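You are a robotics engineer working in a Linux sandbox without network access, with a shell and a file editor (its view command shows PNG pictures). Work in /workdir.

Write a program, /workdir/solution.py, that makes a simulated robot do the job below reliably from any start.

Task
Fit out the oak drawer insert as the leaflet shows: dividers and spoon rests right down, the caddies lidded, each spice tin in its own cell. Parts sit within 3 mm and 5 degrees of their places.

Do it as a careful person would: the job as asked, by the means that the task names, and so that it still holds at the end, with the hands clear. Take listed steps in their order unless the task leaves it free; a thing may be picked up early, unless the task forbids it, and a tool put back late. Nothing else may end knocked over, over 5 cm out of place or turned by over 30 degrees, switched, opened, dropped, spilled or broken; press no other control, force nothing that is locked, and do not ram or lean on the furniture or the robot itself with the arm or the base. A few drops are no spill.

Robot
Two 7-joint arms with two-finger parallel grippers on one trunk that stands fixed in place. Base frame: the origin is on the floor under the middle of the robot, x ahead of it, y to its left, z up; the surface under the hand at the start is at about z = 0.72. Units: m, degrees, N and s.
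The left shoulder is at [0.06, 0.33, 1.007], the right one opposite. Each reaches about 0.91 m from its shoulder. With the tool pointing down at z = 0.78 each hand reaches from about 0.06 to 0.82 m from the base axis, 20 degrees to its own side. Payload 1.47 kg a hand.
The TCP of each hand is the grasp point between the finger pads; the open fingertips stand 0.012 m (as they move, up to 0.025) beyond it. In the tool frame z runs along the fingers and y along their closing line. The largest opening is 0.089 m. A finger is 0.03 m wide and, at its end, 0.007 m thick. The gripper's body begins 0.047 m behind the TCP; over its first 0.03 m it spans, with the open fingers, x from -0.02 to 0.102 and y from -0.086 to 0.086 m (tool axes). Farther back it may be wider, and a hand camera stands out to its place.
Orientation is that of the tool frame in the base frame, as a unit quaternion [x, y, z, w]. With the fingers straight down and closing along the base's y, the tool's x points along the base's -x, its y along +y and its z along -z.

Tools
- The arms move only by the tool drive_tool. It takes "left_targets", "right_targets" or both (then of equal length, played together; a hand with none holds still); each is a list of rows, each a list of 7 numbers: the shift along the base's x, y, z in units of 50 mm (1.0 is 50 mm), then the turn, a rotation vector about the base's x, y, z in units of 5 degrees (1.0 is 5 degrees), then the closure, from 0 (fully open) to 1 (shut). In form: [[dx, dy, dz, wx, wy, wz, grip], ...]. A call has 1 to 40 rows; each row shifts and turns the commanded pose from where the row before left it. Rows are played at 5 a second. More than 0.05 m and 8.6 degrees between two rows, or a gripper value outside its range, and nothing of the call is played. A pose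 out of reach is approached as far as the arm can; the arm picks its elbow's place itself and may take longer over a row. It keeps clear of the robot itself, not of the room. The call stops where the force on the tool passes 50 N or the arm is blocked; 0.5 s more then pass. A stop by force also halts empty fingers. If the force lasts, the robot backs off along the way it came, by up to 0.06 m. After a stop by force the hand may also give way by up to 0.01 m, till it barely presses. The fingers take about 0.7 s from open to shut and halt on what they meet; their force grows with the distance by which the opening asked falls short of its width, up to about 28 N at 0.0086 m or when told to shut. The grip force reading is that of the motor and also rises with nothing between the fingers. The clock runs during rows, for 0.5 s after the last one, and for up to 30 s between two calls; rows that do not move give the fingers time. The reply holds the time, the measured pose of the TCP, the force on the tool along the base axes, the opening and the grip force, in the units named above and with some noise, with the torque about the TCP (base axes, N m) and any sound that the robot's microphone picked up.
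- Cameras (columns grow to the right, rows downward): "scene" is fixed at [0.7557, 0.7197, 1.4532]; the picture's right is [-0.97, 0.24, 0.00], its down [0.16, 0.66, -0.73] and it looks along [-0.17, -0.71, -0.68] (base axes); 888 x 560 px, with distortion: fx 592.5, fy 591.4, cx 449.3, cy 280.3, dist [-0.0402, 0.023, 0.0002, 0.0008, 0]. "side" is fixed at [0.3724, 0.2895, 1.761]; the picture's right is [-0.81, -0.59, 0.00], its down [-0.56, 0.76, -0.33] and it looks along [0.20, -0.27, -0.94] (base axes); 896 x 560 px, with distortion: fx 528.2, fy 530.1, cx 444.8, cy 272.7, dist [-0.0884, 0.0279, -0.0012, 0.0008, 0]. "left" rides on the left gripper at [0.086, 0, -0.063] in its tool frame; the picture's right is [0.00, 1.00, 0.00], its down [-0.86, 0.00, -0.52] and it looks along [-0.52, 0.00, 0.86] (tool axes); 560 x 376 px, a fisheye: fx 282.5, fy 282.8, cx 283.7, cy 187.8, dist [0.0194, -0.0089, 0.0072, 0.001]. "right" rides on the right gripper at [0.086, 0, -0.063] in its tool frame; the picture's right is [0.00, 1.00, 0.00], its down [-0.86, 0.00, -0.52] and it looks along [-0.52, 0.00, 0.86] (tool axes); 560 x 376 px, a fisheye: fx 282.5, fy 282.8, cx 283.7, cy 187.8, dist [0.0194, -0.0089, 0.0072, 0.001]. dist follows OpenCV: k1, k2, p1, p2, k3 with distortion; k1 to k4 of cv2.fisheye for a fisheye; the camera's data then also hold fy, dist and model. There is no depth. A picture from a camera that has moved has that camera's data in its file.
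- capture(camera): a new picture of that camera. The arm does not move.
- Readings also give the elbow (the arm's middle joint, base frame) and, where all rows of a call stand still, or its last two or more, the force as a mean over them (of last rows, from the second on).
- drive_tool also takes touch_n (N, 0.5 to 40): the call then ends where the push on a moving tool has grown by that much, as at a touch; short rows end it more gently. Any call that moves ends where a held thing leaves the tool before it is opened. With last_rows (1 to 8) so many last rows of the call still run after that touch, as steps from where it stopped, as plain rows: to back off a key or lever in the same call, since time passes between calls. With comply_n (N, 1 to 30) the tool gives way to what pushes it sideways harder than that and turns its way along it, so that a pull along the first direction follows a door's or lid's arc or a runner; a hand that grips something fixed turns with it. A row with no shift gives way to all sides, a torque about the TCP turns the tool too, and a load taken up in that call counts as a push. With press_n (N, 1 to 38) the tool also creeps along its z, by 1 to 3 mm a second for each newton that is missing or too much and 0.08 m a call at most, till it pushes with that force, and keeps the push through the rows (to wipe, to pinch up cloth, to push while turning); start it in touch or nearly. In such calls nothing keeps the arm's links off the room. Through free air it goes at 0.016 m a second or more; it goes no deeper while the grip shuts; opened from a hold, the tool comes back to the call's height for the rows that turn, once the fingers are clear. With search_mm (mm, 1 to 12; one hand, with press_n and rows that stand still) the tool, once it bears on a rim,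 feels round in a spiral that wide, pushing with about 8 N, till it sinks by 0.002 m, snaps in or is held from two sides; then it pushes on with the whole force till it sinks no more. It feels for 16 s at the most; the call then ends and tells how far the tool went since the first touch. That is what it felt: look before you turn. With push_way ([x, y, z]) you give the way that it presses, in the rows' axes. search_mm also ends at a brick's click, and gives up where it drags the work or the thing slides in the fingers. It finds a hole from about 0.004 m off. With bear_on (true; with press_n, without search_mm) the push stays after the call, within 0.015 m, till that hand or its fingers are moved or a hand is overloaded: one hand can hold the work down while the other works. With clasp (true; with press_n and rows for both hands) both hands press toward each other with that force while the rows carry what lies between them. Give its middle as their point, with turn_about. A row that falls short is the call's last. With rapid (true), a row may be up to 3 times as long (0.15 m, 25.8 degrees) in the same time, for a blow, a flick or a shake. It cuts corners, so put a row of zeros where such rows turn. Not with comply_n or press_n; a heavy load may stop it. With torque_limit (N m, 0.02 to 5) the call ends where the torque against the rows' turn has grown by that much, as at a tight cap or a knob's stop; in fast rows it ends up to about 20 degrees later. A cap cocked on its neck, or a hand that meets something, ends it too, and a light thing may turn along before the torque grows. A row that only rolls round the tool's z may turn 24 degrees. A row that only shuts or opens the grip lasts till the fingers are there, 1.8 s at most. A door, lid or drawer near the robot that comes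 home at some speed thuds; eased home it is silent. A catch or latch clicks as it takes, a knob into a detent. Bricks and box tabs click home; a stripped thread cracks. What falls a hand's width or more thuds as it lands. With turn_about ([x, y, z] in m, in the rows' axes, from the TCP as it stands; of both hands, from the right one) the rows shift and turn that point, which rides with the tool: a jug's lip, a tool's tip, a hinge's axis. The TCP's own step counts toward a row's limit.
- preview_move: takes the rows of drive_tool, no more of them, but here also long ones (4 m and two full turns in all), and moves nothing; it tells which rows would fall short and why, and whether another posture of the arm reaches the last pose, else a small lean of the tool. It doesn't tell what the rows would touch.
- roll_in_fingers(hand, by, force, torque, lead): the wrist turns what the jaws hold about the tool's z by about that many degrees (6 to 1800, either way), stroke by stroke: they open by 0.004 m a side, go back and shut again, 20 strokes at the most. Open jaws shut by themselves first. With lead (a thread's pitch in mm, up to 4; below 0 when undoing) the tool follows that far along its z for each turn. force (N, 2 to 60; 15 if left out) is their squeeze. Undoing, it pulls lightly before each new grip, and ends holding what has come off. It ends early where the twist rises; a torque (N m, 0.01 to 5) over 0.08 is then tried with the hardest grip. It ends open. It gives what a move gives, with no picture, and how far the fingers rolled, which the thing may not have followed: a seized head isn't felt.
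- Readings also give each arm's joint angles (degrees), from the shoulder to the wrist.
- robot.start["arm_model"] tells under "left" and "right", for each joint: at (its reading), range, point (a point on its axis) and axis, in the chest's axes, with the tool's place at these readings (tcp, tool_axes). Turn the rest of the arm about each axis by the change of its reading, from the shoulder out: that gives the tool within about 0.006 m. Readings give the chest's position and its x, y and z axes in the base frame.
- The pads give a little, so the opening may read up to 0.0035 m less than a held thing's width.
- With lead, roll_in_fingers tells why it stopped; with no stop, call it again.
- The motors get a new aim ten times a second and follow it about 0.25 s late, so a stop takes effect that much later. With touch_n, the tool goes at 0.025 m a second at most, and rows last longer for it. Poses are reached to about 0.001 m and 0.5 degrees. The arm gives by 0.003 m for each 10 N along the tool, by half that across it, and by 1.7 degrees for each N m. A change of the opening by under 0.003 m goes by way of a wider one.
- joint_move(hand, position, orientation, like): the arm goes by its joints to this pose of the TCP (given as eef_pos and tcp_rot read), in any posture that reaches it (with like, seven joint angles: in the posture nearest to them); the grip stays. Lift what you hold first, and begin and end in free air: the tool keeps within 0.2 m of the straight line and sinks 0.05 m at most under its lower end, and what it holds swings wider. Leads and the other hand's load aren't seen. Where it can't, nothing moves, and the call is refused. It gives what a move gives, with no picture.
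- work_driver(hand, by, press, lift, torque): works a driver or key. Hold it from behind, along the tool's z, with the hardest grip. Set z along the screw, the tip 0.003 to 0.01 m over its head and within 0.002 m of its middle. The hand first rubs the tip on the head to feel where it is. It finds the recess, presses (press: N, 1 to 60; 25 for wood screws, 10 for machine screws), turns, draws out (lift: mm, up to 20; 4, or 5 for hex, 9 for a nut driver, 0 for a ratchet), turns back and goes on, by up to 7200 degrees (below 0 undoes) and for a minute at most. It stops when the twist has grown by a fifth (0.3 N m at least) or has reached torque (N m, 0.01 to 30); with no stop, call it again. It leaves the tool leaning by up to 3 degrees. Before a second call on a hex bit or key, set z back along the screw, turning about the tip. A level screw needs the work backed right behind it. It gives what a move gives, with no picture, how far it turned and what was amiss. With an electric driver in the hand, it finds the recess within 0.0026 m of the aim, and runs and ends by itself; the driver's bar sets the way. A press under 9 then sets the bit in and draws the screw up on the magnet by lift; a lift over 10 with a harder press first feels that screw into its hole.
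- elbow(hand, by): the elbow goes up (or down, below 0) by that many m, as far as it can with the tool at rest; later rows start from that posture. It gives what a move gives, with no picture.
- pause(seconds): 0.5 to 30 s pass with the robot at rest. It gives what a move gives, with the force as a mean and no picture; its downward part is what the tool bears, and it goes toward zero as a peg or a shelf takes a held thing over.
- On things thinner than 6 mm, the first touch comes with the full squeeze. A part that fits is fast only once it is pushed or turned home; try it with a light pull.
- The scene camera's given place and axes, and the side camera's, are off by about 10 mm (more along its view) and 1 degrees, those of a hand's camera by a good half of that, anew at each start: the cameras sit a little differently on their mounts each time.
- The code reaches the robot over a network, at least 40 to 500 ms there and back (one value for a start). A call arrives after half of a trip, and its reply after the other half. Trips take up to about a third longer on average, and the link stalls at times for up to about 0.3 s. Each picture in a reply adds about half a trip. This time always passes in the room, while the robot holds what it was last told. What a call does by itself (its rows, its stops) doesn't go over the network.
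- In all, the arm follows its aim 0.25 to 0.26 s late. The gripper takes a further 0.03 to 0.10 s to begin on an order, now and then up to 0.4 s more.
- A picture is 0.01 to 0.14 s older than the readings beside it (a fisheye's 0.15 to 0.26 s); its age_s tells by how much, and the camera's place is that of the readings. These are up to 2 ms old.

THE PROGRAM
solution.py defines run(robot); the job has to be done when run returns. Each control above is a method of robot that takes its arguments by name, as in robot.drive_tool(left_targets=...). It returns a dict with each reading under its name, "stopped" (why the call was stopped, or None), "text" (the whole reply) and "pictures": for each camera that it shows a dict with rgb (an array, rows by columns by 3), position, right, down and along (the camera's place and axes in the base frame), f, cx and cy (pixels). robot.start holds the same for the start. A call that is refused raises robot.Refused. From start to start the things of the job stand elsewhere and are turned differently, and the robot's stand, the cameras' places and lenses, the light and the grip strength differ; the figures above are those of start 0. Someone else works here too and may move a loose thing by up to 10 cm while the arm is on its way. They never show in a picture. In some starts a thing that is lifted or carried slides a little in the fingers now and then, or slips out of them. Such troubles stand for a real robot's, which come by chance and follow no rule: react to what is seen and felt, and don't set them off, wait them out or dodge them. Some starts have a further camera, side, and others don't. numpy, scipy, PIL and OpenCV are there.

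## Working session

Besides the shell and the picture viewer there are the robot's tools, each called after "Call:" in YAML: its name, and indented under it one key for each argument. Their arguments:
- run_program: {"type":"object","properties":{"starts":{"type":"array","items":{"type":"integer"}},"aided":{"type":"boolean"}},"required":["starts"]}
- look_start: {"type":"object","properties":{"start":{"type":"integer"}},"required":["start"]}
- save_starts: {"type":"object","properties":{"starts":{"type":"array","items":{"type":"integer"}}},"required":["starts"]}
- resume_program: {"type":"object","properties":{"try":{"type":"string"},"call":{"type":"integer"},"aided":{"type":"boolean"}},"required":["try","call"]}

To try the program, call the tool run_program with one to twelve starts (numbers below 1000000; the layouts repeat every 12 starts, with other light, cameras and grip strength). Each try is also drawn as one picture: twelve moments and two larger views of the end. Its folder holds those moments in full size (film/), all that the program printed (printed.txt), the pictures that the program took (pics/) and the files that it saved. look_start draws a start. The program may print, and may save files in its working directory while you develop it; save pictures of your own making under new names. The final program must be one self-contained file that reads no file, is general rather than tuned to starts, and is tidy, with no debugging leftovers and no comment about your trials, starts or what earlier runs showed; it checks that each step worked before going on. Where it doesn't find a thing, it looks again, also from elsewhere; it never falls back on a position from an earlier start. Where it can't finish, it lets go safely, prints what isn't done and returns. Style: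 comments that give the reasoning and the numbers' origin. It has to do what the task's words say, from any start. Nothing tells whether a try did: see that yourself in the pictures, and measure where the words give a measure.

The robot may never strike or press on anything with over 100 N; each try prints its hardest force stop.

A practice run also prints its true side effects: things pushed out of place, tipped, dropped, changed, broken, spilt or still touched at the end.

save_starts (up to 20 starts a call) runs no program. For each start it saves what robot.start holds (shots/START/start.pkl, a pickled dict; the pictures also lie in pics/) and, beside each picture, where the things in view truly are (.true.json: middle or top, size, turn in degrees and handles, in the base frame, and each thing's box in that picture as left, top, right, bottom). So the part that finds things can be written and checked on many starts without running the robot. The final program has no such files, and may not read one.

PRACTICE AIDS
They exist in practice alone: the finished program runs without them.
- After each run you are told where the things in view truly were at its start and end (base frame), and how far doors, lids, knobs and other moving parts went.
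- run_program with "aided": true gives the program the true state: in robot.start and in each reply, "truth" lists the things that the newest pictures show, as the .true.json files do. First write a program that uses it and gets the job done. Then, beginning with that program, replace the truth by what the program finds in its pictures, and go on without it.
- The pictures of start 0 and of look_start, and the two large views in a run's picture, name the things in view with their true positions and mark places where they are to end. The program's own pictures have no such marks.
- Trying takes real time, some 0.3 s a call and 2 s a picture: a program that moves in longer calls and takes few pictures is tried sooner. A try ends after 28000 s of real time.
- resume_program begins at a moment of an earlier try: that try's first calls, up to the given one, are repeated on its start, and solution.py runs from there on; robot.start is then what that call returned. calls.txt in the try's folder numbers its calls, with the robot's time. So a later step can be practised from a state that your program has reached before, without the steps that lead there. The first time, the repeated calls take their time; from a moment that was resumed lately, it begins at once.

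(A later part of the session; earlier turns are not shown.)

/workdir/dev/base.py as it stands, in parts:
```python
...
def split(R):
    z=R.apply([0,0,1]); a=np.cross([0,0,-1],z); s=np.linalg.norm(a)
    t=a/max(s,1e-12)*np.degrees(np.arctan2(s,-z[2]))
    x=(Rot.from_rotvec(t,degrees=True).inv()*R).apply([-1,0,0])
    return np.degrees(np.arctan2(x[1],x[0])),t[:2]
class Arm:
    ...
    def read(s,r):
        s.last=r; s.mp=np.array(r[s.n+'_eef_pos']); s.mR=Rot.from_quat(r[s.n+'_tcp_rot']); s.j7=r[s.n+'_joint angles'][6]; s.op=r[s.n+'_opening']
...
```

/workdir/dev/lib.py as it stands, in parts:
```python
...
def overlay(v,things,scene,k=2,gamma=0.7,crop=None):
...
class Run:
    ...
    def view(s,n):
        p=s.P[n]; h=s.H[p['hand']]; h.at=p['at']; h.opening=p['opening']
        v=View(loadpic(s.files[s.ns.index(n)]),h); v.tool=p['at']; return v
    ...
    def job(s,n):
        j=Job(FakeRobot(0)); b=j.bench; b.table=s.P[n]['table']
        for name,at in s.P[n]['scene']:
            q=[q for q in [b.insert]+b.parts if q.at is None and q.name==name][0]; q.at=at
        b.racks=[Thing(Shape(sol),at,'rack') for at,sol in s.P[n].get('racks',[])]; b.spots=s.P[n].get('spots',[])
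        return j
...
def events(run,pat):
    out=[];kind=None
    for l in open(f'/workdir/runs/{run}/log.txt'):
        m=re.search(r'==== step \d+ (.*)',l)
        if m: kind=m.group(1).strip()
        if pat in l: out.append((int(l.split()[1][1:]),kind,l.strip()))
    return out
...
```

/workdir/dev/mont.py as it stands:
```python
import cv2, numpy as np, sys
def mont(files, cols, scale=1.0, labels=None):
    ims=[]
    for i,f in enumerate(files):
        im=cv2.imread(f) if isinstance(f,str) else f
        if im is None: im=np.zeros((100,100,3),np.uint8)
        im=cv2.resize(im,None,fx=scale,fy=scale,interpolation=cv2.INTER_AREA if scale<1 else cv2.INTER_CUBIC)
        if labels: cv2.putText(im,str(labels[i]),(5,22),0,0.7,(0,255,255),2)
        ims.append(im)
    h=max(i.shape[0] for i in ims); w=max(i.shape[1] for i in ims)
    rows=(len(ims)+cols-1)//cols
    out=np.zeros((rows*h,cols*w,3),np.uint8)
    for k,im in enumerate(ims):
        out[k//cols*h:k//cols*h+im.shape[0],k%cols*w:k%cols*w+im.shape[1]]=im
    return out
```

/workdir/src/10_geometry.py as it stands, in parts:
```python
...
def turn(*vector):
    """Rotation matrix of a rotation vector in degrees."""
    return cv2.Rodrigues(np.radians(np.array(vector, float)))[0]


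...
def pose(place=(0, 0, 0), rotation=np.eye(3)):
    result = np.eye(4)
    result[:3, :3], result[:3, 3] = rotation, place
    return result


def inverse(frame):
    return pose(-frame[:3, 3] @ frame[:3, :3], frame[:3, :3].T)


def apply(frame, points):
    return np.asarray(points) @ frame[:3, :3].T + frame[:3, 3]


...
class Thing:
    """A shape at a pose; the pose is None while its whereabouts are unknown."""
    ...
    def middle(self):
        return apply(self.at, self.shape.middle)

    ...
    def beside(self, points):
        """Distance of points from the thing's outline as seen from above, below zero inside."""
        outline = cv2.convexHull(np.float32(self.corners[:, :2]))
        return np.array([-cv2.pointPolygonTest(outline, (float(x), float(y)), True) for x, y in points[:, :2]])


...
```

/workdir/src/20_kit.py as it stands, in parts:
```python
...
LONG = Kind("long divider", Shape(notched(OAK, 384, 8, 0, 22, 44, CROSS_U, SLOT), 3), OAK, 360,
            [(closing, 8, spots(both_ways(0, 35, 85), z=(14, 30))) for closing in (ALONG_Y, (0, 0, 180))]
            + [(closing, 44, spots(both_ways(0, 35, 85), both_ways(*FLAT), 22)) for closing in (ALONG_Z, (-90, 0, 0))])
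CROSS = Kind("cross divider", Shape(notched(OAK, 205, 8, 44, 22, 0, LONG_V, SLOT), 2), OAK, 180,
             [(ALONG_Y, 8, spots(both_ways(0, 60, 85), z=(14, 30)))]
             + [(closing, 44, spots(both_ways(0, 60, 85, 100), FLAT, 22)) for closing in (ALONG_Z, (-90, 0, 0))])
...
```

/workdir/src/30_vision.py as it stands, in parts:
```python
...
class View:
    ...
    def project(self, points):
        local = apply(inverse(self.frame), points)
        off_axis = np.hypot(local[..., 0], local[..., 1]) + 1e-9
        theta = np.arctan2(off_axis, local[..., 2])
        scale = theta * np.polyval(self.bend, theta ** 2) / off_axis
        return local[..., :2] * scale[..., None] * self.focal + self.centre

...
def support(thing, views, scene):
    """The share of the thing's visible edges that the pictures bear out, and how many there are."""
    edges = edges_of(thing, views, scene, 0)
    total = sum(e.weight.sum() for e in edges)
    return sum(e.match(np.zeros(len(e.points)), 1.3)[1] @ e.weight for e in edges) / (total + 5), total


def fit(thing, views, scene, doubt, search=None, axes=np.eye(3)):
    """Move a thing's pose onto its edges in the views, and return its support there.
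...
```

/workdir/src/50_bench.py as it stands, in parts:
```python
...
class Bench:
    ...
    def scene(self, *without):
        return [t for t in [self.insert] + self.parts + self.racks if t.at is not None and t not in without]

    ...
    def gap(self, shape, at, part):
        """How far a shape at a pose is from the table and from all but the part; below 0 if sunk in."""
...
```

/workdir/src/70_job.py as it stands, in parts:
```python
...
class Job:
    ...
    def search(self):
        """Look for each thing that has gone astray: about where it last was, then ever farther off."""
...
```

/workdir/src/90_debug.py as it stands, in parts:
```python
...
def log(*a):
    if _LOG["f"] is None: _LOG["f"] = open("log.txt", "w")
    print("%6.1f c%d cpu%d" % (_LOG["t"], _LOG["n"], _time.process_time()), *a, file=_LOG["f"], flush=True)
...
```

Call:
run_program:
  starts: [35,36,37,38,39,40,41,42]
  aided: true

```text
start 35: the program ran to its end; ended at 1336 s after 744 calls; force stops 0; side effects: none; picture: runs/016_start35/film.png
truly, at the start (base frame, m): oak drawer insert middle [0.571, -0.001, 0.748], turned -81.0 degrees; long divider middle [0.75, -0.01, 0.747], turned -90.0 degrees; cross divider middle [0.615, 0.29, 0.747], turned 0.0 degrees; long divider middle [0.792, -0.01, 0.747], turned -90.0 degrees; cross divider middle [0.615, 0.246, 0.747], turned 0.0 degrees; spoon rest middle [0.454, 0.272, 0.745], turned 33.0 degrees; spoon rest middle [0.625, 0.372, 0.745], turned 17.0 degrees; spoon rest middle [0.757, 0.39, 0.745], turned -22.0 degrees; pepper tin middle [0.402, -0.307, 0.751], turned -93.0 degrees; paprika tin middle [0.611, -0.292, 0.751], turned -102.0 degrees; thyme tin middle [0.524, -0.373, 0.751], turned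 -117.0 degrees; curry tin middle [0.5, -0.28, 0.751], turned -77.0 degrees; walnut caddy middle [0.696, -0.294, 0.749], turned -90.0 degrees; caddy lid middle [0.787, -0.28, 0.733], turned -87.0 degrees; walnut caddy middle [0.635, -0.401, 0.749], turned -88.0 degrees; caddy lid middle [0.75, -0.399, 0.733], turned -91.0 degrees
truly, at the end (base frame, m): oak drawer insert middle [0.571, -0.001, 0.748], turned -81.0 degrees; long divider middle [0.537, -0.006, 0.754], turned -81.0 degrees; cross divider middle [0.58, -0.055, 0.754], turned 9.0 degrees; long divider middle [0.605, 0.005, 0.754], turned -81.0 degrees; cross divider middle [0.591, -0.123, 0.754], turned 9.0 degrees; spoon rest middle [0.624, 0.103, 0.751], turned 9.0 degrees; spoon rest middle [0.557, 0.093, 0.751], turned 9.0 degrees; spoon rest middle [0.488, 0.082, 0.751], turned 9.0 degrees; pepper tin middle [0.586, -0.088, 0.763], turned -93.0 degrees; paprika tin middle [0.597, -0.158, 0.763], turned -99.0 degrees; thyme tin middle [0.518, -0.1, 0.763], turned -115.0 degrees; curry tin middle [0.528, -0.168, 0.763], turned -70.0 degrees; walnut caddy middle [0.655, -0.076, 0.761], turned -81.0 degrees; caddy lid middle [0.655, -0.075, 0.797], turned -81.0 degrees; walnut caddy middle [0.666, -0.145, 0.761], turned -81.0 degrees; caddy lid middle [0.666, -0.145, 0.797], turned -81.0 degrees
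Mishap: dropped on purpose
Mishap: dropped on purpose
Mishap: the curry tin isn't where it was
All parts are in their places.

start 36: the program ran to its end; ended at 1350 s after 756 calls; force stops 0; side effects: none; picture: runs/016_start36/film.png
truly, at the start (base frame, m): oak drawer insert middle [0.571, -0.001, 0.748], turned -104.0 degrees; long divider middle [0.75, -0.01, 0.747], turned -90.0 degrees; cross divider middle [0.615, 0.29, 0.747], turned 0.0 degrees; long divider middle [0.792, -0.01, 0.747], turned -90.0 degrees; cross divider middle [0.615, 0.246, 0.747], turned 0.0 degrees; spoon rest middle [0.5, 0.394, 0.745], turned 17.0 degrees; spoon rest middle [0.578, 0.396, 0.745], turned -3.0 degrees; spoon rest middle [0.81, 0.336, 0.745], turned 7.0 degrees; pepper tin middle [0.427, -0.318, 0.751], turned -61.0 degrees; paprika tin middle [0.607, -0.272, 0.751], turned -94.0 degrees; thyme tin middle [0.54, -0.347, 0.751], turned -89.0 degrees; curry tin middle [0.52, -0.273, 0.751], turned -92.0 degrees; walnut caddy middle [0.694, -0.278, 0.749], turned -85.0 degrees; caddy lid middle [0.773, -0.291, 0.733], turned -92.0 degrees; walnut caddy middle [0.633, -0.378, 0.749], turned -102.0 degrees; caddy lid middle [0.738, -0.397, 0.733], turned -102.0 degrees
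truly, at the end (base frame, m): oak drawer insert middle [0.571, -0.001, 0.748], turned -104.0 degrees; long divider middle [0.537, 0.007, 0.754], turned -104.0 degrees; cross divider middle [0.558, -0.055, 0.754], turned -14.0 degrees; long divider middle [0.604, -0.01, 0.754], turned -104.0 degrees; cross divider middle [0.541, -0.122, 0.754], turned -14.0 degrees; spoon rest middle [0.661, 0.074, 0.751], turned -14.0 degrees; spoon rest middle [0.594, 0.091, 0.751], turned -14.0 degrees; spoon rest middle [0.526, 0.107, 0.751], turned -14.0 degrees; pepper tin middle [0.551, -0.088, 0.763], turned -69.0 degrees; paprika tin middle [0.534, -0.155, 0.763], turned -92.0 degrees; thyme tin middle [0.483, -0.073, 0.763], turned -82.0 degrees; curry tin middle [0.467, -0.138, 0.763], turned -95.0 degrees; walnut caddy middle [0.617, -0.105, 0.761], turned -104.0 degrees; caddy lid middle [0.618, -0.105, 0.797], turned -104.0 degrees; walnut caddy middle [0.601, -0.172, 0.761], turned -104.0 degrees; caddy lid middle [0.601, -0.172, 0.797], turned -103.0 degrees
Mishap: dropped on purpose
Mishap: dropped on purpose
All parts are in their places.

start 37: the program ran to its end; ended at 1507 s after 604 calls; force stops 0; side effects: none; picture: runs/016_start37/film.png
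truly, at the start (base frame, m): oak drawer insert middle [0.565, 0.016, 0.748], turned -97.0 degrees; long divider middle [0.75, -0.01, 0.747], turned -90.0 degrees; cross divider middle [0.615, 0.29, 0.747], turned 0.0 degrees; long divider middle [0.792, -0.01, 0.747], turned -90.0 degrees; cross divider middle [0.615, 0.246, 0.747], turned 0.0 degrees; spoon rest middle [0.54, 0.407, 0.745], turned 39.0 degrees; spoon rest middle [0.501, 0.335, 0.745], turned -16.0 degrees; spoon rest middle [0.677, 0.386, 0.745], turned 36.0 degrees; pepper tin middle [0.432, -0.271, 0.751], turned -56.0 degrees; paprika tin middle [0.609, -0.254, 0.751], turned -102.0 degrees; thyme tin middle [0.469, -0.382, 0.751], turned -92.0 degrees; curry tin middle [0.518, -0.293, 0.751], turned -95.0 degrees; walnut caddy middle [0.688, -0.25, 0.749], turned -88.0 degrees; caddy lid middle [0.794, -0.286, 0.733], turned -93.0 degrees; walnut caddy middle [0.697, -0.35, 0.749], turned -101.0 degrees; caddy lid middle [0.728, -0.439, 0.733], turned -101.0 degrees
truly, at the end (base frame, m): oak drawer insert middle [0.565, 0.016, 0.748], turned -97.0 degrees; long divider middle [0.53, 0.021, 0.754], turned -97.0 degrees; cross divider middle [0.615, 0.29, 0.747], turned 0.0 degrees; long divider middle [0.599, 0.012, 0.754], turned -97.0 degrees; cross divider middle [0.613, 0.215, 0.742], turned -7.0 degrees; spoon rest middle [0.54, 0.407, 0.745], turned 39.0 degrees; spoon rest middle [0.501, 0.335, 0.745], turned -16.0 degrees; spoon rest middle [0.677, 0.386, 0.745], turned 36.0 degrees; pepper tin middle [0.432, -0.271, 0.751], turned -56.0 degrees; paprika tin middle [0.609, -0.254, 0.751], turned -102.0 degrees; thyme tin middle [0.469, -0.382, 0.751], turned -92.0 degrees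; curry tin middle [0.518, -0.293, 0.751], turned -95.0 degrees; walnut caddy middle [0.688, -0.25, 0.749], turned -88.0 degrees; caddy lid middle [0.794, -0.286, 0.733], turned -93.0 degrees; walnut caddy middle [0.697, -0.35, 0.749], turned -101.0 degrees; caddy lid middle [0.728, -0.439, 0.733], turned -101.0 degrees
Mishap: dropped on purpose
Mishap: no grip suits the cross divider
Mishap: no grip suits the cross divider
Mishap: no grip suits the cross divider
Mishap: no grip suits the cross divider
Mishap: no grip suits the cross divider
Mishap: no grip suits the cross divider
Mishap: no grip suits the cross divider
Mishap: no grip suits the cross divider
Mishap: no grip suits the cross divider
Mishap: no grip suits the cross divider
Mishap: no grip suits the cross divider
Mishap: no grip suits the cross divider
Mishap: no grip suits the cross divider
Mishap: no grip suits the cross divider
Mishap: no grip suits the cross divider
Mishap: no grip suits the cross divider
Mishap: no grip suits the cross divider
Mishap: no grip suits the cross divider
Mishap: no grip suits the cross divider
Mishap: no grip suits the cross divider
Mishap: no grip suits the cross divider
Mishap: no grip suits the cross divider
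Mishap: no grip suits the cross divider
Not done: cross divider, cross divider, spoon rest, spoon rest, spoon rest, caddy, caddy, lid, lid, pepper tin, paprika tin, thyme tin, curry tin

start 38: the program ran to its end; ended at 1341 s after 537 calls; force stops 0; side effects: none; picture: runs/016_start38/film.png
truly, at the start (base frame, m): oak drawer insert middle [0.551, 0.01, 0.748], turned -100.0 degrees; long divider middle [0.75, -0.01, 0.747], turned -90.0 degrees; cross divider middle [0.615, 0.29, 0.747], turned 0.0 degrees; long divider middle [0.792, -0.01, 0.747], turned -90.0 degrees; cross divider middle [0.615, 0.246, 0.747], turned 0.0 degrees; spoon rest middle [0.457, 0.275, 0.745], turned -10.0 degrees; spoon rest middle [0.527, 0.333, 0.745], turned 19.0 degrees; spoon rest middle [0.609, 0.372, 0.745], turned -23.0 degrees; pepper tin middle [0.418, -0.333, 0.751], turned -53.0 degrees; paprika tin middle [0.613, -0.262, 0.751], turned -96.0 degrees; thyme tin middle [0.579, -0.389, 0.751], turned -116.0 degrees; curry tin middle [0.534, -0.269, 0.751], turned -97.0 degrees; walnut caddy middle [0.689, -0.278, 0.749], turned -91.0 degrees; caddy lid middle [0.781, -0.264, 0.733], turned -95.0 degrees; walnut caddy middle [0.674, -0.359, 0.749], turned -106.0 degrees; caddy lid middle [0.686, -0.457, 0.733], turned -122.0 degrees
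truly, at the end (base frame, m): oak drawer insert middle [0.551, 0.01, 0.748], turned -100.0 degrees; long divider middle [0.517, 0.016, 0.754], turned -100.0 degrees; cross divider middle [0.596, 0.219, 0.754], turned -10.0 degrees; long divider middle [0.585, 0.003, 0.754], turned -100.0 degrees; cross divider middle [0.531, -0.113, 0.754], turned -10.0 degrees; spoon rest middle [0.457, 0.275, 0.745], turned -10.0 degrees; spoon rest middle [0.527, 0.333, 0.745], turned 19.0 degrees; spoon rest middle [0.609, 0.372, 0.745], turned -23.0 degrees; pepper tin middle [0.418, -0.333, 0.751], turned -53.0 degrees; paprika tin middle [0.613, -0.262, 0.751], turned -96.0 degrees; thyme tin middle [0.579, -0.389, 0.751], turned -116.0 degrees; curry tin middle [0.534, -0.269, 0.751], turned -97.0 degrees; walnut caddy middle [0.689, -0.278, 0.749], turned -91.0 degrees; caddy lid middle [0.781, -0.264, 0.733], turned -95.0 degrees; walnut caddy middle [0.674, -0.359, 0.749], turned -106.0 degrees; caddy lid middle [0.686, -0.457, 0.733], turned -122.0 degrees
Mishap: dropped on purpose
Mishap: no grip suits the cross divider
Mishap: no grip suits the cross divider
Mishap: no grip suits the cross divider
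Mishap: no grip suits the cross divider
Mishap: no grip suits the cross divider
Mishap: no grip suits the cross divider
Mishap: no grip suits the cross divider
Mishap: no grip suits the cross divider
Mishap: no grip suits the cross divider
Mishap: the fingers didn't get the cross divider
Mishap: the fingers didn't get the cross divider
Not done: cross divider, cross divider, spoon rest, spoon rest, spoon rest, caddy, caddy, lid, lid, pepper tin, paprika tin, thyme tin, curry tin

start 39: the program ran to its end; ended at 1653 s after 833 calls; force stops 0; side effects: none; picture: runs/016_start39/film.png
truly, at the start (base frame, m): oak drawer insert middle [0.577, -0.003, 0.748], turned -85.0 degrees; long divider middle [0.75, -0.01, 0.747], turned -90.0 degrees; cross divider middle [0.615, 0.29, 0.747], turned 0.0 degrees; long divider middle [0.792, -0.01, 0.747], turned -90.0 degrees; cross divider middle [0.615, 0.246, 0.747], turned 0.0 degrees; spoon rest middle [0.506, 0.365, 0.745], turned -27.0 degrees; spoon rest middle [0.605, 0.367, 0.745], turned -24.0 degrees; spoon rest middle [0.768, 0.377, 0.745], turned -11.0 degrees; pepper tin middle [0.429, -0.313, 0.751], turned -128.0 degrees; paprika tin middle [0.608, -0.29, 0.751], turned -107.0 degrees; thyme tin middle [0.547, -0.387, 0.751], turned -54.0 degrees; curry tin middle [0.523, -0.275, 0.751], turned -90.0 degrees; walnut caddy middle [0.693, -0.291, 0.749], turned -91.0 degrees; caddy lid middle [0.776, -0.257, 0.733], turned -103.0 degrees; walnut caddy middle [0.648, -0.377, 0.749], turned -74.0 degrees; caddy lid middle [0.743, -0.401, 0.733], turned -74.0 degrees
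truly, at the end (base frame, m): oak drawer insert middle [0.577, -0.003, 0.748], turned -85.0 degrees; long divider middle [0.543, -0.006, 0.754], turned -85.0 degrees; cross divider middle [0.582, -0.059, 0.754], turned 5.0 degrees; long divider middle [0.611, -0.001, 0.754], turned -85.0 degrees; cross divider middle [0.587, -0.127, 0.754], turned 5.0 degrees; spoon rest middle [0.638, 0.097, 0.751], turned 5.0 degrees; spoon rest middle [0.569, 0.09, 0.751], turned 5.0 degrees; spoon rest middle [0.502, 0.085, 0.751], turned 5.0 degrees; pepper tin middle [0.585, -0.093, 0.763], turned -130.0 degrees; paprika tin middle [0.59, -0.162, 0.763], turned -104.0 degrees; thyme tin middle [0.515, -0.098, 0.763], turned -55.0 degrees; curry tin middle [0.521, -0.167, 0.763], turned -88.0 degrees; walnut caddy middle [0.654, -0.088, 0.761], turned -85.0 degrees; caddy lid middle [0.655, -0.089, 0.797], turned -85.0 degrees; walnut caddy middle [0.66, -0.155, 0.761], turned -86.0 degrees; caddy lid middle [0.66, -0.154, 0.797], turned -86.0 degrees
Mishap: dropped on purpose
Mishap: dropped on purpose
Mishap: dropped on purpose
All parts are in their places.

start 40: the program ran to its end; ended at 1387 s after 780 calls; force stops 0; side effects: none; picture: runs/016_start40/film.png
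truly, at the start (base frame, m): oak drawer insert middle [0.555, -0.005, 0.748], turned -104.0 degrees; long divider middle [0.75, -0.01, 0.747], turned -90.0 degrees; cross divider middle [0.615, 0.29, 0.747], turned 0.0 degrees; long divider middle [0.792, -0.01, 0.747], turned -90.0 degrees; cross divider middle [0.615, 0.246, 0.747], turned 0.0 degrees; spoon rest middle [0.5, 0.367, 0.745], turned -26.0 degrees; spoon rest middle [0.598, 0.361, 0.745], turned 18.0 degrees; spoon rest middle [0.72, 0.334, 0.745], turned -29.0 degrees; pepper tin middle [0.403, -0.326, 0.751], turned -91.0 degrees; paprika tin middle [0.594, -0.292, 0.751], turned -94.0 degrees; thyme tin middle [0.508, -0.387, 0.751], turned -83.0 degrees; curry tin middle [0.51, -0.294, 0.751], turned -83.0 degrees; walnut caddy middle [0.674, -0.293, 0.749], turned -93.0 degrees; caddy lid middle [0.773, -0.258, 0.733], turned -94.0 degrees; walnut caddy middle [0.63, -0.4, 0.749], turned -86.0 degrees; caddy lid middle [0.777, -0.36, 0.733], turned -121.0 degrees
truly, at the end (base frame, m): oak drawer insert middle [0.555, -0.005, 0.748], turned -104.0 degrees; long divider middle [0.521, 0.003, 0.754], turned -104.0 degrees; cross divider middle [0.541, -0.059, 0.754], turned -15.0 degrees; long divider middle [0.588, -0.014, 0.754], turned -104.0 degrees; cross divider middle [0.524, -0.126, 0.754], turned -14.0 degrees; spoon rest middle [0.646, 0.069, 0.751], turned -14.0 degrees; spoon rest middle [0.578, 0.086, 0.751], turned -14.0 degrees; spoon rest middle [0.512, 0.103, 0.751], turned -14.0 degrees; pepper tin middle [0.534, -0.092, 0.763], turned -93.0 degrees; paprika tin middle [0.516, -0.16, 0.763], turned -95.0 degrees; thyme tin middle [0.466, -0.074, 0.763], turned -88.0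 degrees; curry tin middle [0.449, -0.142, 0.763], turned -87.0 degrees; walnut caddy middle [0.599, -0.111, 0.761], turned -104.0 degrees; caddy lid middle [0.599, -0.111, 0.797], turned -104.0 degrees; walnut caddy middle [0.583, -0.175, 0.761], turned -14.0 degrees; caddy lid middle [0.583, -0.175, 0.797], turned -104.0 degrees
Mishap: dropped on purpose
Mishap: dropped on purpose
All parts are in their places.

start 41: the program ran to its end; ended at 742 s after 363 calls; force stops 0; side effects: none; picture: runs/016_start41/film.png
truly, at the start (base frame, m): oak drawer insert middle [0.548, 0.003, 0.748], turned -97.0 degrees; long divider middle [0.75, -0.01, 0.747], turned -90.0 degrees; cross divider middle [0.615, 0.29, 0.747], turned 0.0 degrees; long divider middle [0.792, -0.01, 0.747], turned -90.0 degrees; cross divider middle [0.615, 0.246, 0.747], turned 0.0 degrees; spoon rest middle [0.506, 0.391, 0.745], turned -11.0 degrees; spoon rest middle [0.634, 0.396, 0.745], turned -12.0 degrees; spoon rest middle [0.771, 0.315, 0.745], turned 21.0 degrees; pepper tin middle [0.387, -0.356, 0.751], turned -83.0 degrees; paprika tin middle [0.603, -0.264, 0.751], turned -81.0 degrees; thyme tin middle [0.542, -0.398, 0.751], turned -61.0 degrees; curry tin middle [0.476, -0.269, 0.751], turned -93.0 degrees; walnut caddy middle [0.692, -0.282, 0.749], turned -109.0 degrees; caddy lid middle [0.776, -0.268, 0.733], turned -85.0 degrees; walnut caddy middle [0.668, -0.411, 0.749], turned -61.0 degrees; caddy lid middle [0.761, -0.392, 0.733], turned -81.0 degrees
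truly, at the end (base frame, m): oak drawer insert middle [0.548, 0.003, 0.748], turned -97.0 degrees; long divider middle [0.514, 0.007, 0.754], turned -97.0 degrees; cross divider middle [0.615, 0.29, 0.747], turned 0.0 degrees; long divider middle [0.818, -0.009, 0.736], turned -90.0 degrees; cross divider middle [0.615, 0.246, 0.747], turned 0.0 degrees; spoon rest middle [0.506, 0.391, 0.745], turned -11.0 degrees; spoon rest middle [0.634, 0.396, 0.745], turned -12.0 degrees; spoon rest middle [0.771, 0.315, 0.745], turned 21.0 degrees; pepper tin middle [0.387, -0.356, 0.751], turned -83.0 degrees; paprika tin middle [0.603, -0.264, 0.751], turned -81.0 degrees; thyme tin middle [0.542, -0.398, 0.751], turned -61.0 degrees; curry tin middle [0.476, -0.269, 0.751], turned -93.0 degrees; walnut caddy middle [0.692, -0.282, 0.749], turned -109.0 degrees; caddy lid middle [0.776, -0.268, 0.733], turned -85.0 degrees; walnut caddy middle [0.668, -0.411, 0.749], turned -61.0 degrees; caddy lid middle [0.761, -0.392, 0.733], turned -81.0 degrees
Mishap: dropped on purpose
Mishap: the fingers didn't get the long divider
Mishap: the fingers didn't get the long divider
Mishap: the fingers met something by the long divider
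Mishap: the fingers didn't get the long divider
Mishap: the fingers met something by the long divider
Mishap: the fingers met something by the long divider
Mishap: the fingers met something by the long divider
Mishap: the fingers met something by the long divider
Mishap: the fingers met something by the long divider
Mishap: the fingers met something by the long divider
Mishap: the fingers met something by the long divider
Not done: long divider, long divider, cross divider, cross divider, spoon rest, spoon rest, spoon rest, caddy, caddy, lid, lid, pepper tin, paprika tin, thyme tin, curry tin

start 42: the program ran to its end; ended at 1215 s after 733 calls; force stops 0; side effects: none; picture: runs/016_start42/film.png
truly, at the start (base frame, m): oak drawer insert middle [0.591, 0.012, 0.748], turned -83.0 degrees; long divider middle [0.75, -0.01, 0.747], turned -90.0 degrees; cross divider middle [0.615, 0.29, 0.747], turned 0.0 degrees; long divider middle [0.792, -0.01, 0.747], turned -90.0 degrees; cross divider middle [0.615, 0.246, 0.747], turned 0.0 degrees; spoon rest middle [0.483, 0.337, 0.745], turned -31.0 degrees; spoon rest middle [0.56, 0.33, 0.745], turned 3.0 degrees; spoon rest middle [0.693, 0.416, 0.745], turned 14.0 degrees; pepper tin middle [0.432, -0.251, 0.751], turned -83.0 degrees; paprika tin middle [0.596, -0.277, 0.751], turned -90.0 degrees; thyme tin middle [0.594, -0.376, 0.751], turned -123.0 degrees; curry tin middle [0.522, -0.279, 0.751], turned -85.0 degrees; walnut caddy middle [0.696, -0.263, 0.749], turned -93.0 degrees; caddy lid middle [0.79, -0.261, 0.733], turned -82.0 degrees; walnut caddy middle [0.688, -0.357, 0.749], turned -92.0 degrees; caddy lid middle [0.777, -0.389, 0.733], turned -92.0 degrees
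truly, at the end (base frame, m): oak drawer insert middle [0.591, 0.012, 0.748], turned -83.0 degrees; long divider middle [0.557, 0.008, 0.754], turned -83.0 degrees; cross divider middle [0.598, -0.042, 0.754], turned 7.0 degrees; long divider middle [0.625, 0.017, 0.754], turned -83.0 degrees; cross divider middle [0.606, -0.111, 0.754], turned 7.0 degrees; spoon rest middle [0.649, 0.115, 0.751], turned 7.0 degrees; spoon rest middle [0.581, 0.106, 0.751], turned 7.0 degrees; spoon rest middle [0.512, 0.097, 0.751], turned 7.0 degrees; pepper tin middle [0.603, -0.076, 0.763], turned -77.0 degrees; paprika tin middle [0.611, -0.145, 0.763], turned -88.0 degrees; thyme tin middle [0.534, -0.084, 0.763], turned -120.0 degrees; curry tin middle [0.542, -0.154, 0.763], turned -84.0 degrees; walnut caddy middle [0.672, -0.07, 0.761], turned -83.0 degrees; caddy lid middle [0.671, -0.071, 0.797], turned -83.0 degrees; walnut caddy middle [0.678, -0.137, 0.761], turned -83.0 degrees; caddy lid middle [0.678, -0.137, 0.797], turned -83.0 degrees
Mishap: dropped on purpose
Mishap: dropped on purpose
All parts are in their places.
```

```bash
cd /workdir; for s in 35 36 39 40 42; do echo "-- $s"; ./lg 016 $s | grep 'DROP \|fallen\|shove\|clasp\|take over' | cut -c1-110; done; for s in 37 38; do echo "-- $s"; ./lg 016 $s 'DROP ' | grep 'DROP \|fallen\|shove\|clasp\|take over\|plan' | head -8 | cut -c1-130;  grep 'truth cross' runs/016_start$s/log.txt | tail -3 | cut -c18-; done; echo -- 41;  ./lg 016 41 'DROP ' | grep 'DROP \|fallen\|shove\|clasp\|take over\|plan' | head -9 | cut -c1-170; grep 'truth long' runs/016_start41/log.txt | tail -3
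```

```text
-- 35
c232 DROP cross divider 0.25
c252 fallen cross divider 0.7 606.9 204.5 776.2 yaw 2.5 tilt 0
c517 DROP lid 0.05
c535 fallen lid 0.73 746.6 -397.5 719.9 yaw 0.4 tilt 0
c698 fallen curry tin 0.75 446.7 -227.6 720.1 yaw 4.2 tilt 0
-- 36
c225 DROP cross divider 0.3
c248 fallen cross divider 0.84 597.9 188 776.5 yaw 175.6 tilt 0
c516 DROP lid 0.3
c538 fallen lid 0.66 723.6 -233.7 719.7 yaw 84.4 tilt 0
-- 39
c199 DROP cross divider 0.28
c222 fallen cross divider 0.85 607.6 135.1 780.6 yaw 1.3 tilt 90
c237 take over right [20. 40. 0.] 8 [-60. 0. 47.]
c392 DROP spoon rest 0.6
c415 fallen spoon rest 0.6 582.7 188.1 786.1 yaw -5.8 tilt 90
c612 DROP lid 0.12
c631 fallen lid 0.72 764.1 -232.9 719.7 yaw 78.2 tilt 0
-- 40
c147 DROP long divider 0.05
c165 fallen long divider 0.64 771 -13.1 743.2 yaw -95.5 tilt 90
c179 take over left [-80. -28. 48.] 8 [-2. 0. 47.]
c295 DROP cross divider 0.06
c316 fallen cross divider 0.82 610.9 268.2 739.3 yaw 179 tilt 0
-- 42
c234 DROP cross divider 0.04
c254 fallen cross divider 0.87 615 276.5 738.9 yaw 0.7 tilt 0
c493 DROP lid 0.84
c517 fallen lid 0.73 690.8 -102.2 790.4 yaw 6.4 tilt 0
-- 37
c199 DROP cross divider 0.04
c220 fallen cross divider 0.55 612.5 214.9 732.1 yaw 173.3 tilt 0
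c237 fallen cross divider 0.54 612.6 215.3 732.4 yaw 173.3 tilt 0.7
c254 fallen cross divider 0.56 612.6 215.5 732.4 yaw 173.3 tilt 0.9
c271 fallen cross divider 0.55 612.6 215.4 732.4 yaw 173.3 tilt 0.8
c287 fallen cross divider 0.57 612.5 215.5 732.6 yaw 173.3 tilt 1
c305 fallen cross divider 0.54 612.6 215.3 732.5 yaw 173.3 tilt 0.6
c322 fallen cross divider 0.57 612.7 215.4 732.6 yaw 173.3 tilt 0.9
truth cross divider (0.615, 0.29, 0.747) 0.0 0
truth cross divider (0.615, 0.246, 0.747) 0.0 0
   truth cross divider (0.613, 0.215, 0.742) -7.0 0
-- 38
c236 DROP cross divider 0.23
c256 fallen cross divider 0.39 535.7 77.3 775.6 yaw 80.4 tilt 17.2
c273 fallen cross divider 0.53 647 80.9 772.3 yaw -99.7 tilt 90
c291 fallen cross divider 0.4 647.2 80.7 772.9 yaw -99.7 tilt 91.1
c307 fallen cross divider 0.43 647.3 80.8 772.7 yaw -99.7 tilt 90.2
c325 fallen cross divider 0.44 647.1 80.8 772.3 yaw -99.7 tilt 90.3
c344 fallen cross divider 0.42 647.1 80.6 772.6 yaw -99.7 tilt 90.6
c361 fallen cross divider 0.41 647.1 80.7 772.2 yaw -99.7 tilt 90.5
   truth cross divider (0.531, -0.113, 0.816) -9.0 0
   truth cross divider (0.531, -0.113, 0.754) -10.0 0
   truth cross divider (0.596, 0.219, 0.754) -10.0 33
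-- 41
c144 DROP long divider 0.04
c163 fallen long divider 0.55 792.6 -50.6 785 yaw -89.6 tilt 180
c163 clasp long divider [([ 0. 0. -20.] [797. 161. 781.]) ([ 0. 0. -15.] [ 802. -262. 780.])] [-458. 51. -21.]
c183 fallen long divider 0.62 800.6 -52.2 782.1 yaw -89.6 tilt 175
c183 clasp long divider [([ 0. 0. -20.] [807. 160. 779.]) ([ 0. 0. -20.] [ 810. -264. 777.])] [-468. 52. -17.]
c203 fallen long divider 0.61 802.2 -51.9 783.1 yaw -89.6 tilt 178.8
c203 clasp long divider [([ 0. 0. -25.] [805. 160. 771.]) ([ 0. 0. -25.] [ 807. -263. 768.])] [-468. 52. -18.]
c221 fallen long divider 0.61 802.7 -52.3 783.4 yaw -89.7 tilt 178.9
c221 clasp long divider [([-90. 0. -20.] [800. 162. 777.]) ([ 90. 0. -20.] [ 802. -266. 776.])] [-468. 52. -19.]
 536.7 c272 cpu234   truth long divider (0.818, -0.009, 0.736) -89.0 126
 580.9 c291 cpu239   truth long divider (0.818, -0.009, 0.736) -90.0 124
 621.5 c309 cpu244   truth long divider (0.818, -0.009, 0.736) -90.0 125
```

```bash
cd /workdir/dev; cat > f1.py <<'E'
from lib import *
def search_views(R,run,n_end):
    n0=max(e[0] for e in events(run,' search ') if e[0]<n_end)
    return [m for m in R.ns if n0<m<=n_end]
if __name__=='__main__':
    rows=[]
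    for run,n,kind in (('016_start37',220,CROSS),('016_start38',273,CROSS),('016_start41',163,LONG)):
        R=Run(run); ns=search_views(R,run,n); V=[R.view(m) for m in ns]; j=R.job(ns[-1])
        l=[e[2] for e in events(run,' fallen ') if e[0]==n][0].split(); 
        nxt=min(m for m in R.ns if m>n+3)
        x,y,z=map(float,l[-7:-4]); c={'016_start37':(613,215,742),'016_start38':(596,219,754),'016_start41':(818,-9,736)}[run]
        ims=[]
        for v in V[:3]:
            im=overlay(v,[],[],k=2,gamma=0.8); p=v.project(np.array(c,float))*2
            ims.append(cv2.getRectSubPix(im,(520,400),(float(p[0]),float(p[1]))))
        print(run,len(V)); rows.append(np.hstack(ims+[ims[0]*0]*(3-len(ims))))
    cv2.imwrite('/workdir/view/a.png',np.vstack(rows))
E
python3 f1.py
```

```text
016_start37 5
016_start38 5
016_start41 3
```

View /workdir/view/a.png

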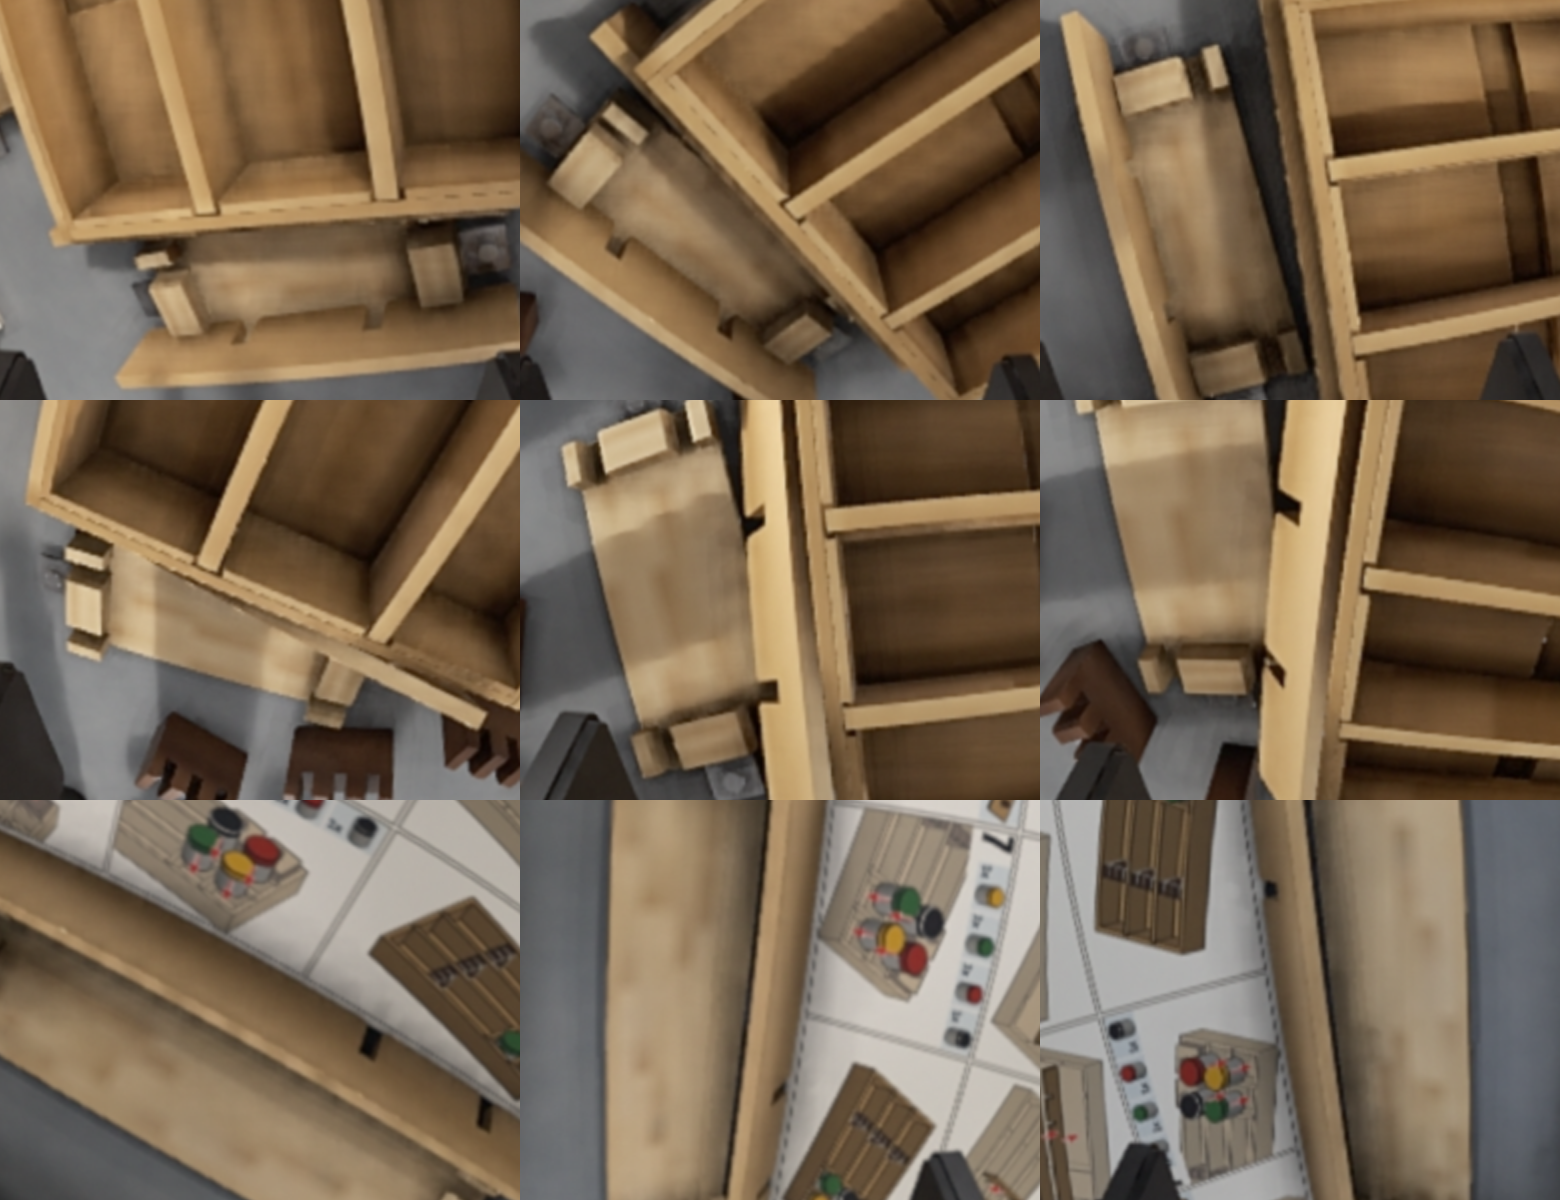

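```bash
cd /workdir/dev; cat > f2.py <<'E'
from f1 import *
import ast
NAME={v:k for k,v in KD.items()}
def cases(runs):
    """searches for fallen parts in aided runs, with the true centre"""
    for run in runs:
        R=Run(run); txt=open(f'/workdir/runs/{run}/log.txt').read().split('\n'); seen=[]
        for n,_,l in events(run,' search '):
            name=re.search(r'search (.*?) \[',l).group(1); spot=np.array(re.search(r'\[(.*)\]',l).group(1).split(),float); kind=KN[name]
            nxt=min([e[0] for e in events(run,' fallen ') if e[0]>n],default=None)
            if nxt is None: continue
            ns=[m for m in R.ns if n<m<=nxt]; j=R.job(ns[-1]); known=[p.middle for p in j.bench.parts if p.kind is kind and p.at is not None]
            T=[t for m in ns for t in R.P[m]['truth'] or [] if t['name']==NAME[kind] and all(np.linalg.norm(np.array(t['centre'])*1e3-k)>8 for k in known)]
            if not T: continue
            t=T[-1]; key=(tuple(t['centre']),tuple(spot))
            if sum(np.allclose(k[0],key[0],atol=0.003) for k in seen)>=2: continue
            seen.append(key)
            for p in j.bench.parts:
                if p.at is not None and j.bench.insert.beside(p.middle[None])[0]<0: p.place=0; p.seat=inverse(j.bench.insert.at)@p.at
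            part=[p for p in j.bench.parts if p.kind is kind and p.at is None][0]
            prev=max(m for m in R.ns if m<n)
            yield dict(run=run,n=n,R=R,ns=ns,j=j,part=part,spot=spot,centre=np.array(t['centre'])*1e3,yaw=t['yaw'],tilt=t['tilt'])
def true_pose(c,V):
    part,b=c['part'],c['j'].bench; best=(0,None)
    for roll in {c['tilt'],-c['tilt']}:
        for dy in (0,180):
            Rm=turn(0,0,c['yaw']+dy)@turn(roll,0,0); t=Thing(part.shape,pose(c['centre']-Rm@part.shape.middle,Rm))
            s=fit(t,V,b.scene(),(1,1,1,3,3,3)); best=max(best,(s,t.at),key=lambda x:x[0])
    return best
if __name__=='__main__':
    for c in cases(sys.argv[1:]):
        if c['part'].kind not in (LONG,CROSS): continue
        V=[c['R'].view(m) for m in c['ns']]; s,at=true_pose(c,V); b=c['j'].bench
        print(c['run'],c['n'],c['part'].name,c['spot'],c['centre'],c['tilt'],len(V),'true score %.2f gap %.1f'%(s,b.gap(c['part'].shape,at,c['part'])),(apply(at,c['part'].shape.middle)-c['centre']).round(1),[int(support(Thing(c['part'].shape,at),[v],b.scene())[1]) for v in V])
E
python3 f2.py 016_start37 016_start38 016_start41; grep -A60 'search cross' ../runs/016_start38/log.txt | grep 'candidate\|hunt' | head -24 | cut -c22-100
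```

```text
016_start37 204 cross divider [610. 226. 819.] [613. 215. 742.] 0 5 true score 0.74 gap 0.1 [-0.4  0.   0.1] [65, 89, 13, 151, 129]
016_start37 220 cross divider [613. 215. 754.] [613. 215. 742.] 0 5 true score 0.68 gap 0.0 [-0.4  0.1  0.1] [64, 84, 115, 153, 146]
016_start38 241 cross divider [592. 180. 819.] [596. 219. 754.] 33 5 true score 0.76 gap 0.0 [0.  0.1 0.4] [58, 74, 196, 259, 207]
016_start38 256 cross divider [592. 180. 819.] [596. 219. 754.] 33 5 true score 0.71 gap 0.0 [-0.3  0.1  0.2] [64, 199, 200, 233, 102]
016_start41 149 long divider [766.  -8. 821.] [818.  -9. 736.] 124 3 true score 0.80 gap 1.2 [-1.1  0.5  1. ] [232, 171, 187]
016_start41 169 long divider [793. -51. 763.] [818.  -9. 736.] 124 3 true score 0.91 gap 0.0 [-1.   0.2  0.4] [206, 244, 169]
didate cross divider 0.13 592.0 181.4 796.1 yaw 178.5 tilt 2.3 8.0
didate cross divider 0.29 628.4 58.9 774.8 yaw 89.6 tilt 0.0 8.0
didate cross divider 0.39 612.6 198.4 732.0 yaw 170.4 tilt 0.0 -1.0
didate cross divider 0.25 553.4 69.1 764.3 yaw 70.4 tilt 0.0 1.0
didate cross divider 0.25 608.5 58.2 773.5 yaw 68.3 tilt 0.0 -1.0
didate cross divider 0.26 628.1 51.8 819.2 yaw 89.7 tilt 180.0 8.0
didate cross divider 0.25 553.1 71.0 809.7 yaw 70.1 tilt 180.0 0
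didate cross divider 0.17 521.4 82.3 769.1 yaw 54.4 tilt 0.0 -1.0
didate cross divider 0.3 522.3 70.7 784.9 yaw -91.7 tilt 90.0 4.7
didate cross divider 0.32 488.8 115.4 786.6 yaw 80.3 tilt 90.0 6.4
didate cross divider 0.42 653.3 46.1 800.6 yaw -99.7 tilt 90.0 8.0
didate cross divider 0.33 533.5 108.9 789.0 yaw 80.4 tilt 90.0 8.0
t 10 cross divider 0.32 488.8 115.4 786.6 yaw 80.3 tilt 90.0
ndidate cross divider 0.39 535.7 77.3 775.6 yaw 80.4 tilt 17.2 0.1
ndidate cross divider 0.29 552.9 83.4 771.2 yaw -108.8 tilt 18.0 0
ndidate cross divider 0.28 556.4 99.9 780.1 yaw -105.2 tilt 17.9 5.8
ndidate cross divider 0.3 592.4 87.7 786.2 yaw -98.5 tilt 8.4 0
ndidate cross divider 0.38 539.2 97.8 775.6 yaw 80.4 tilt 17.1 0.2
ndidate cross divider 0.32 591.5 70.2 782.1 yaw -98.4 tilt 8.6 -1.0
ndidate cross divider 0.29 551.3 100.6 764.6 yaw -103.6 tilt 12.2 2.1
ndidate cross divider 0.29 546.2 75.8 766.4 yaw -105.6 tilt 18.0 0
ndidate cross divider 0.31 548.1 86.6 756.5 yaw -105.3 tilt 9.3 0
ndidate cross divider 0.24 552.4 104.2 790.6 yaw -99.1 tilt 18.3 8.0
ndidate cross divider 0.33 547.0 77.8 776.8 yaw -102.4 tilt 18.1 6.2
```

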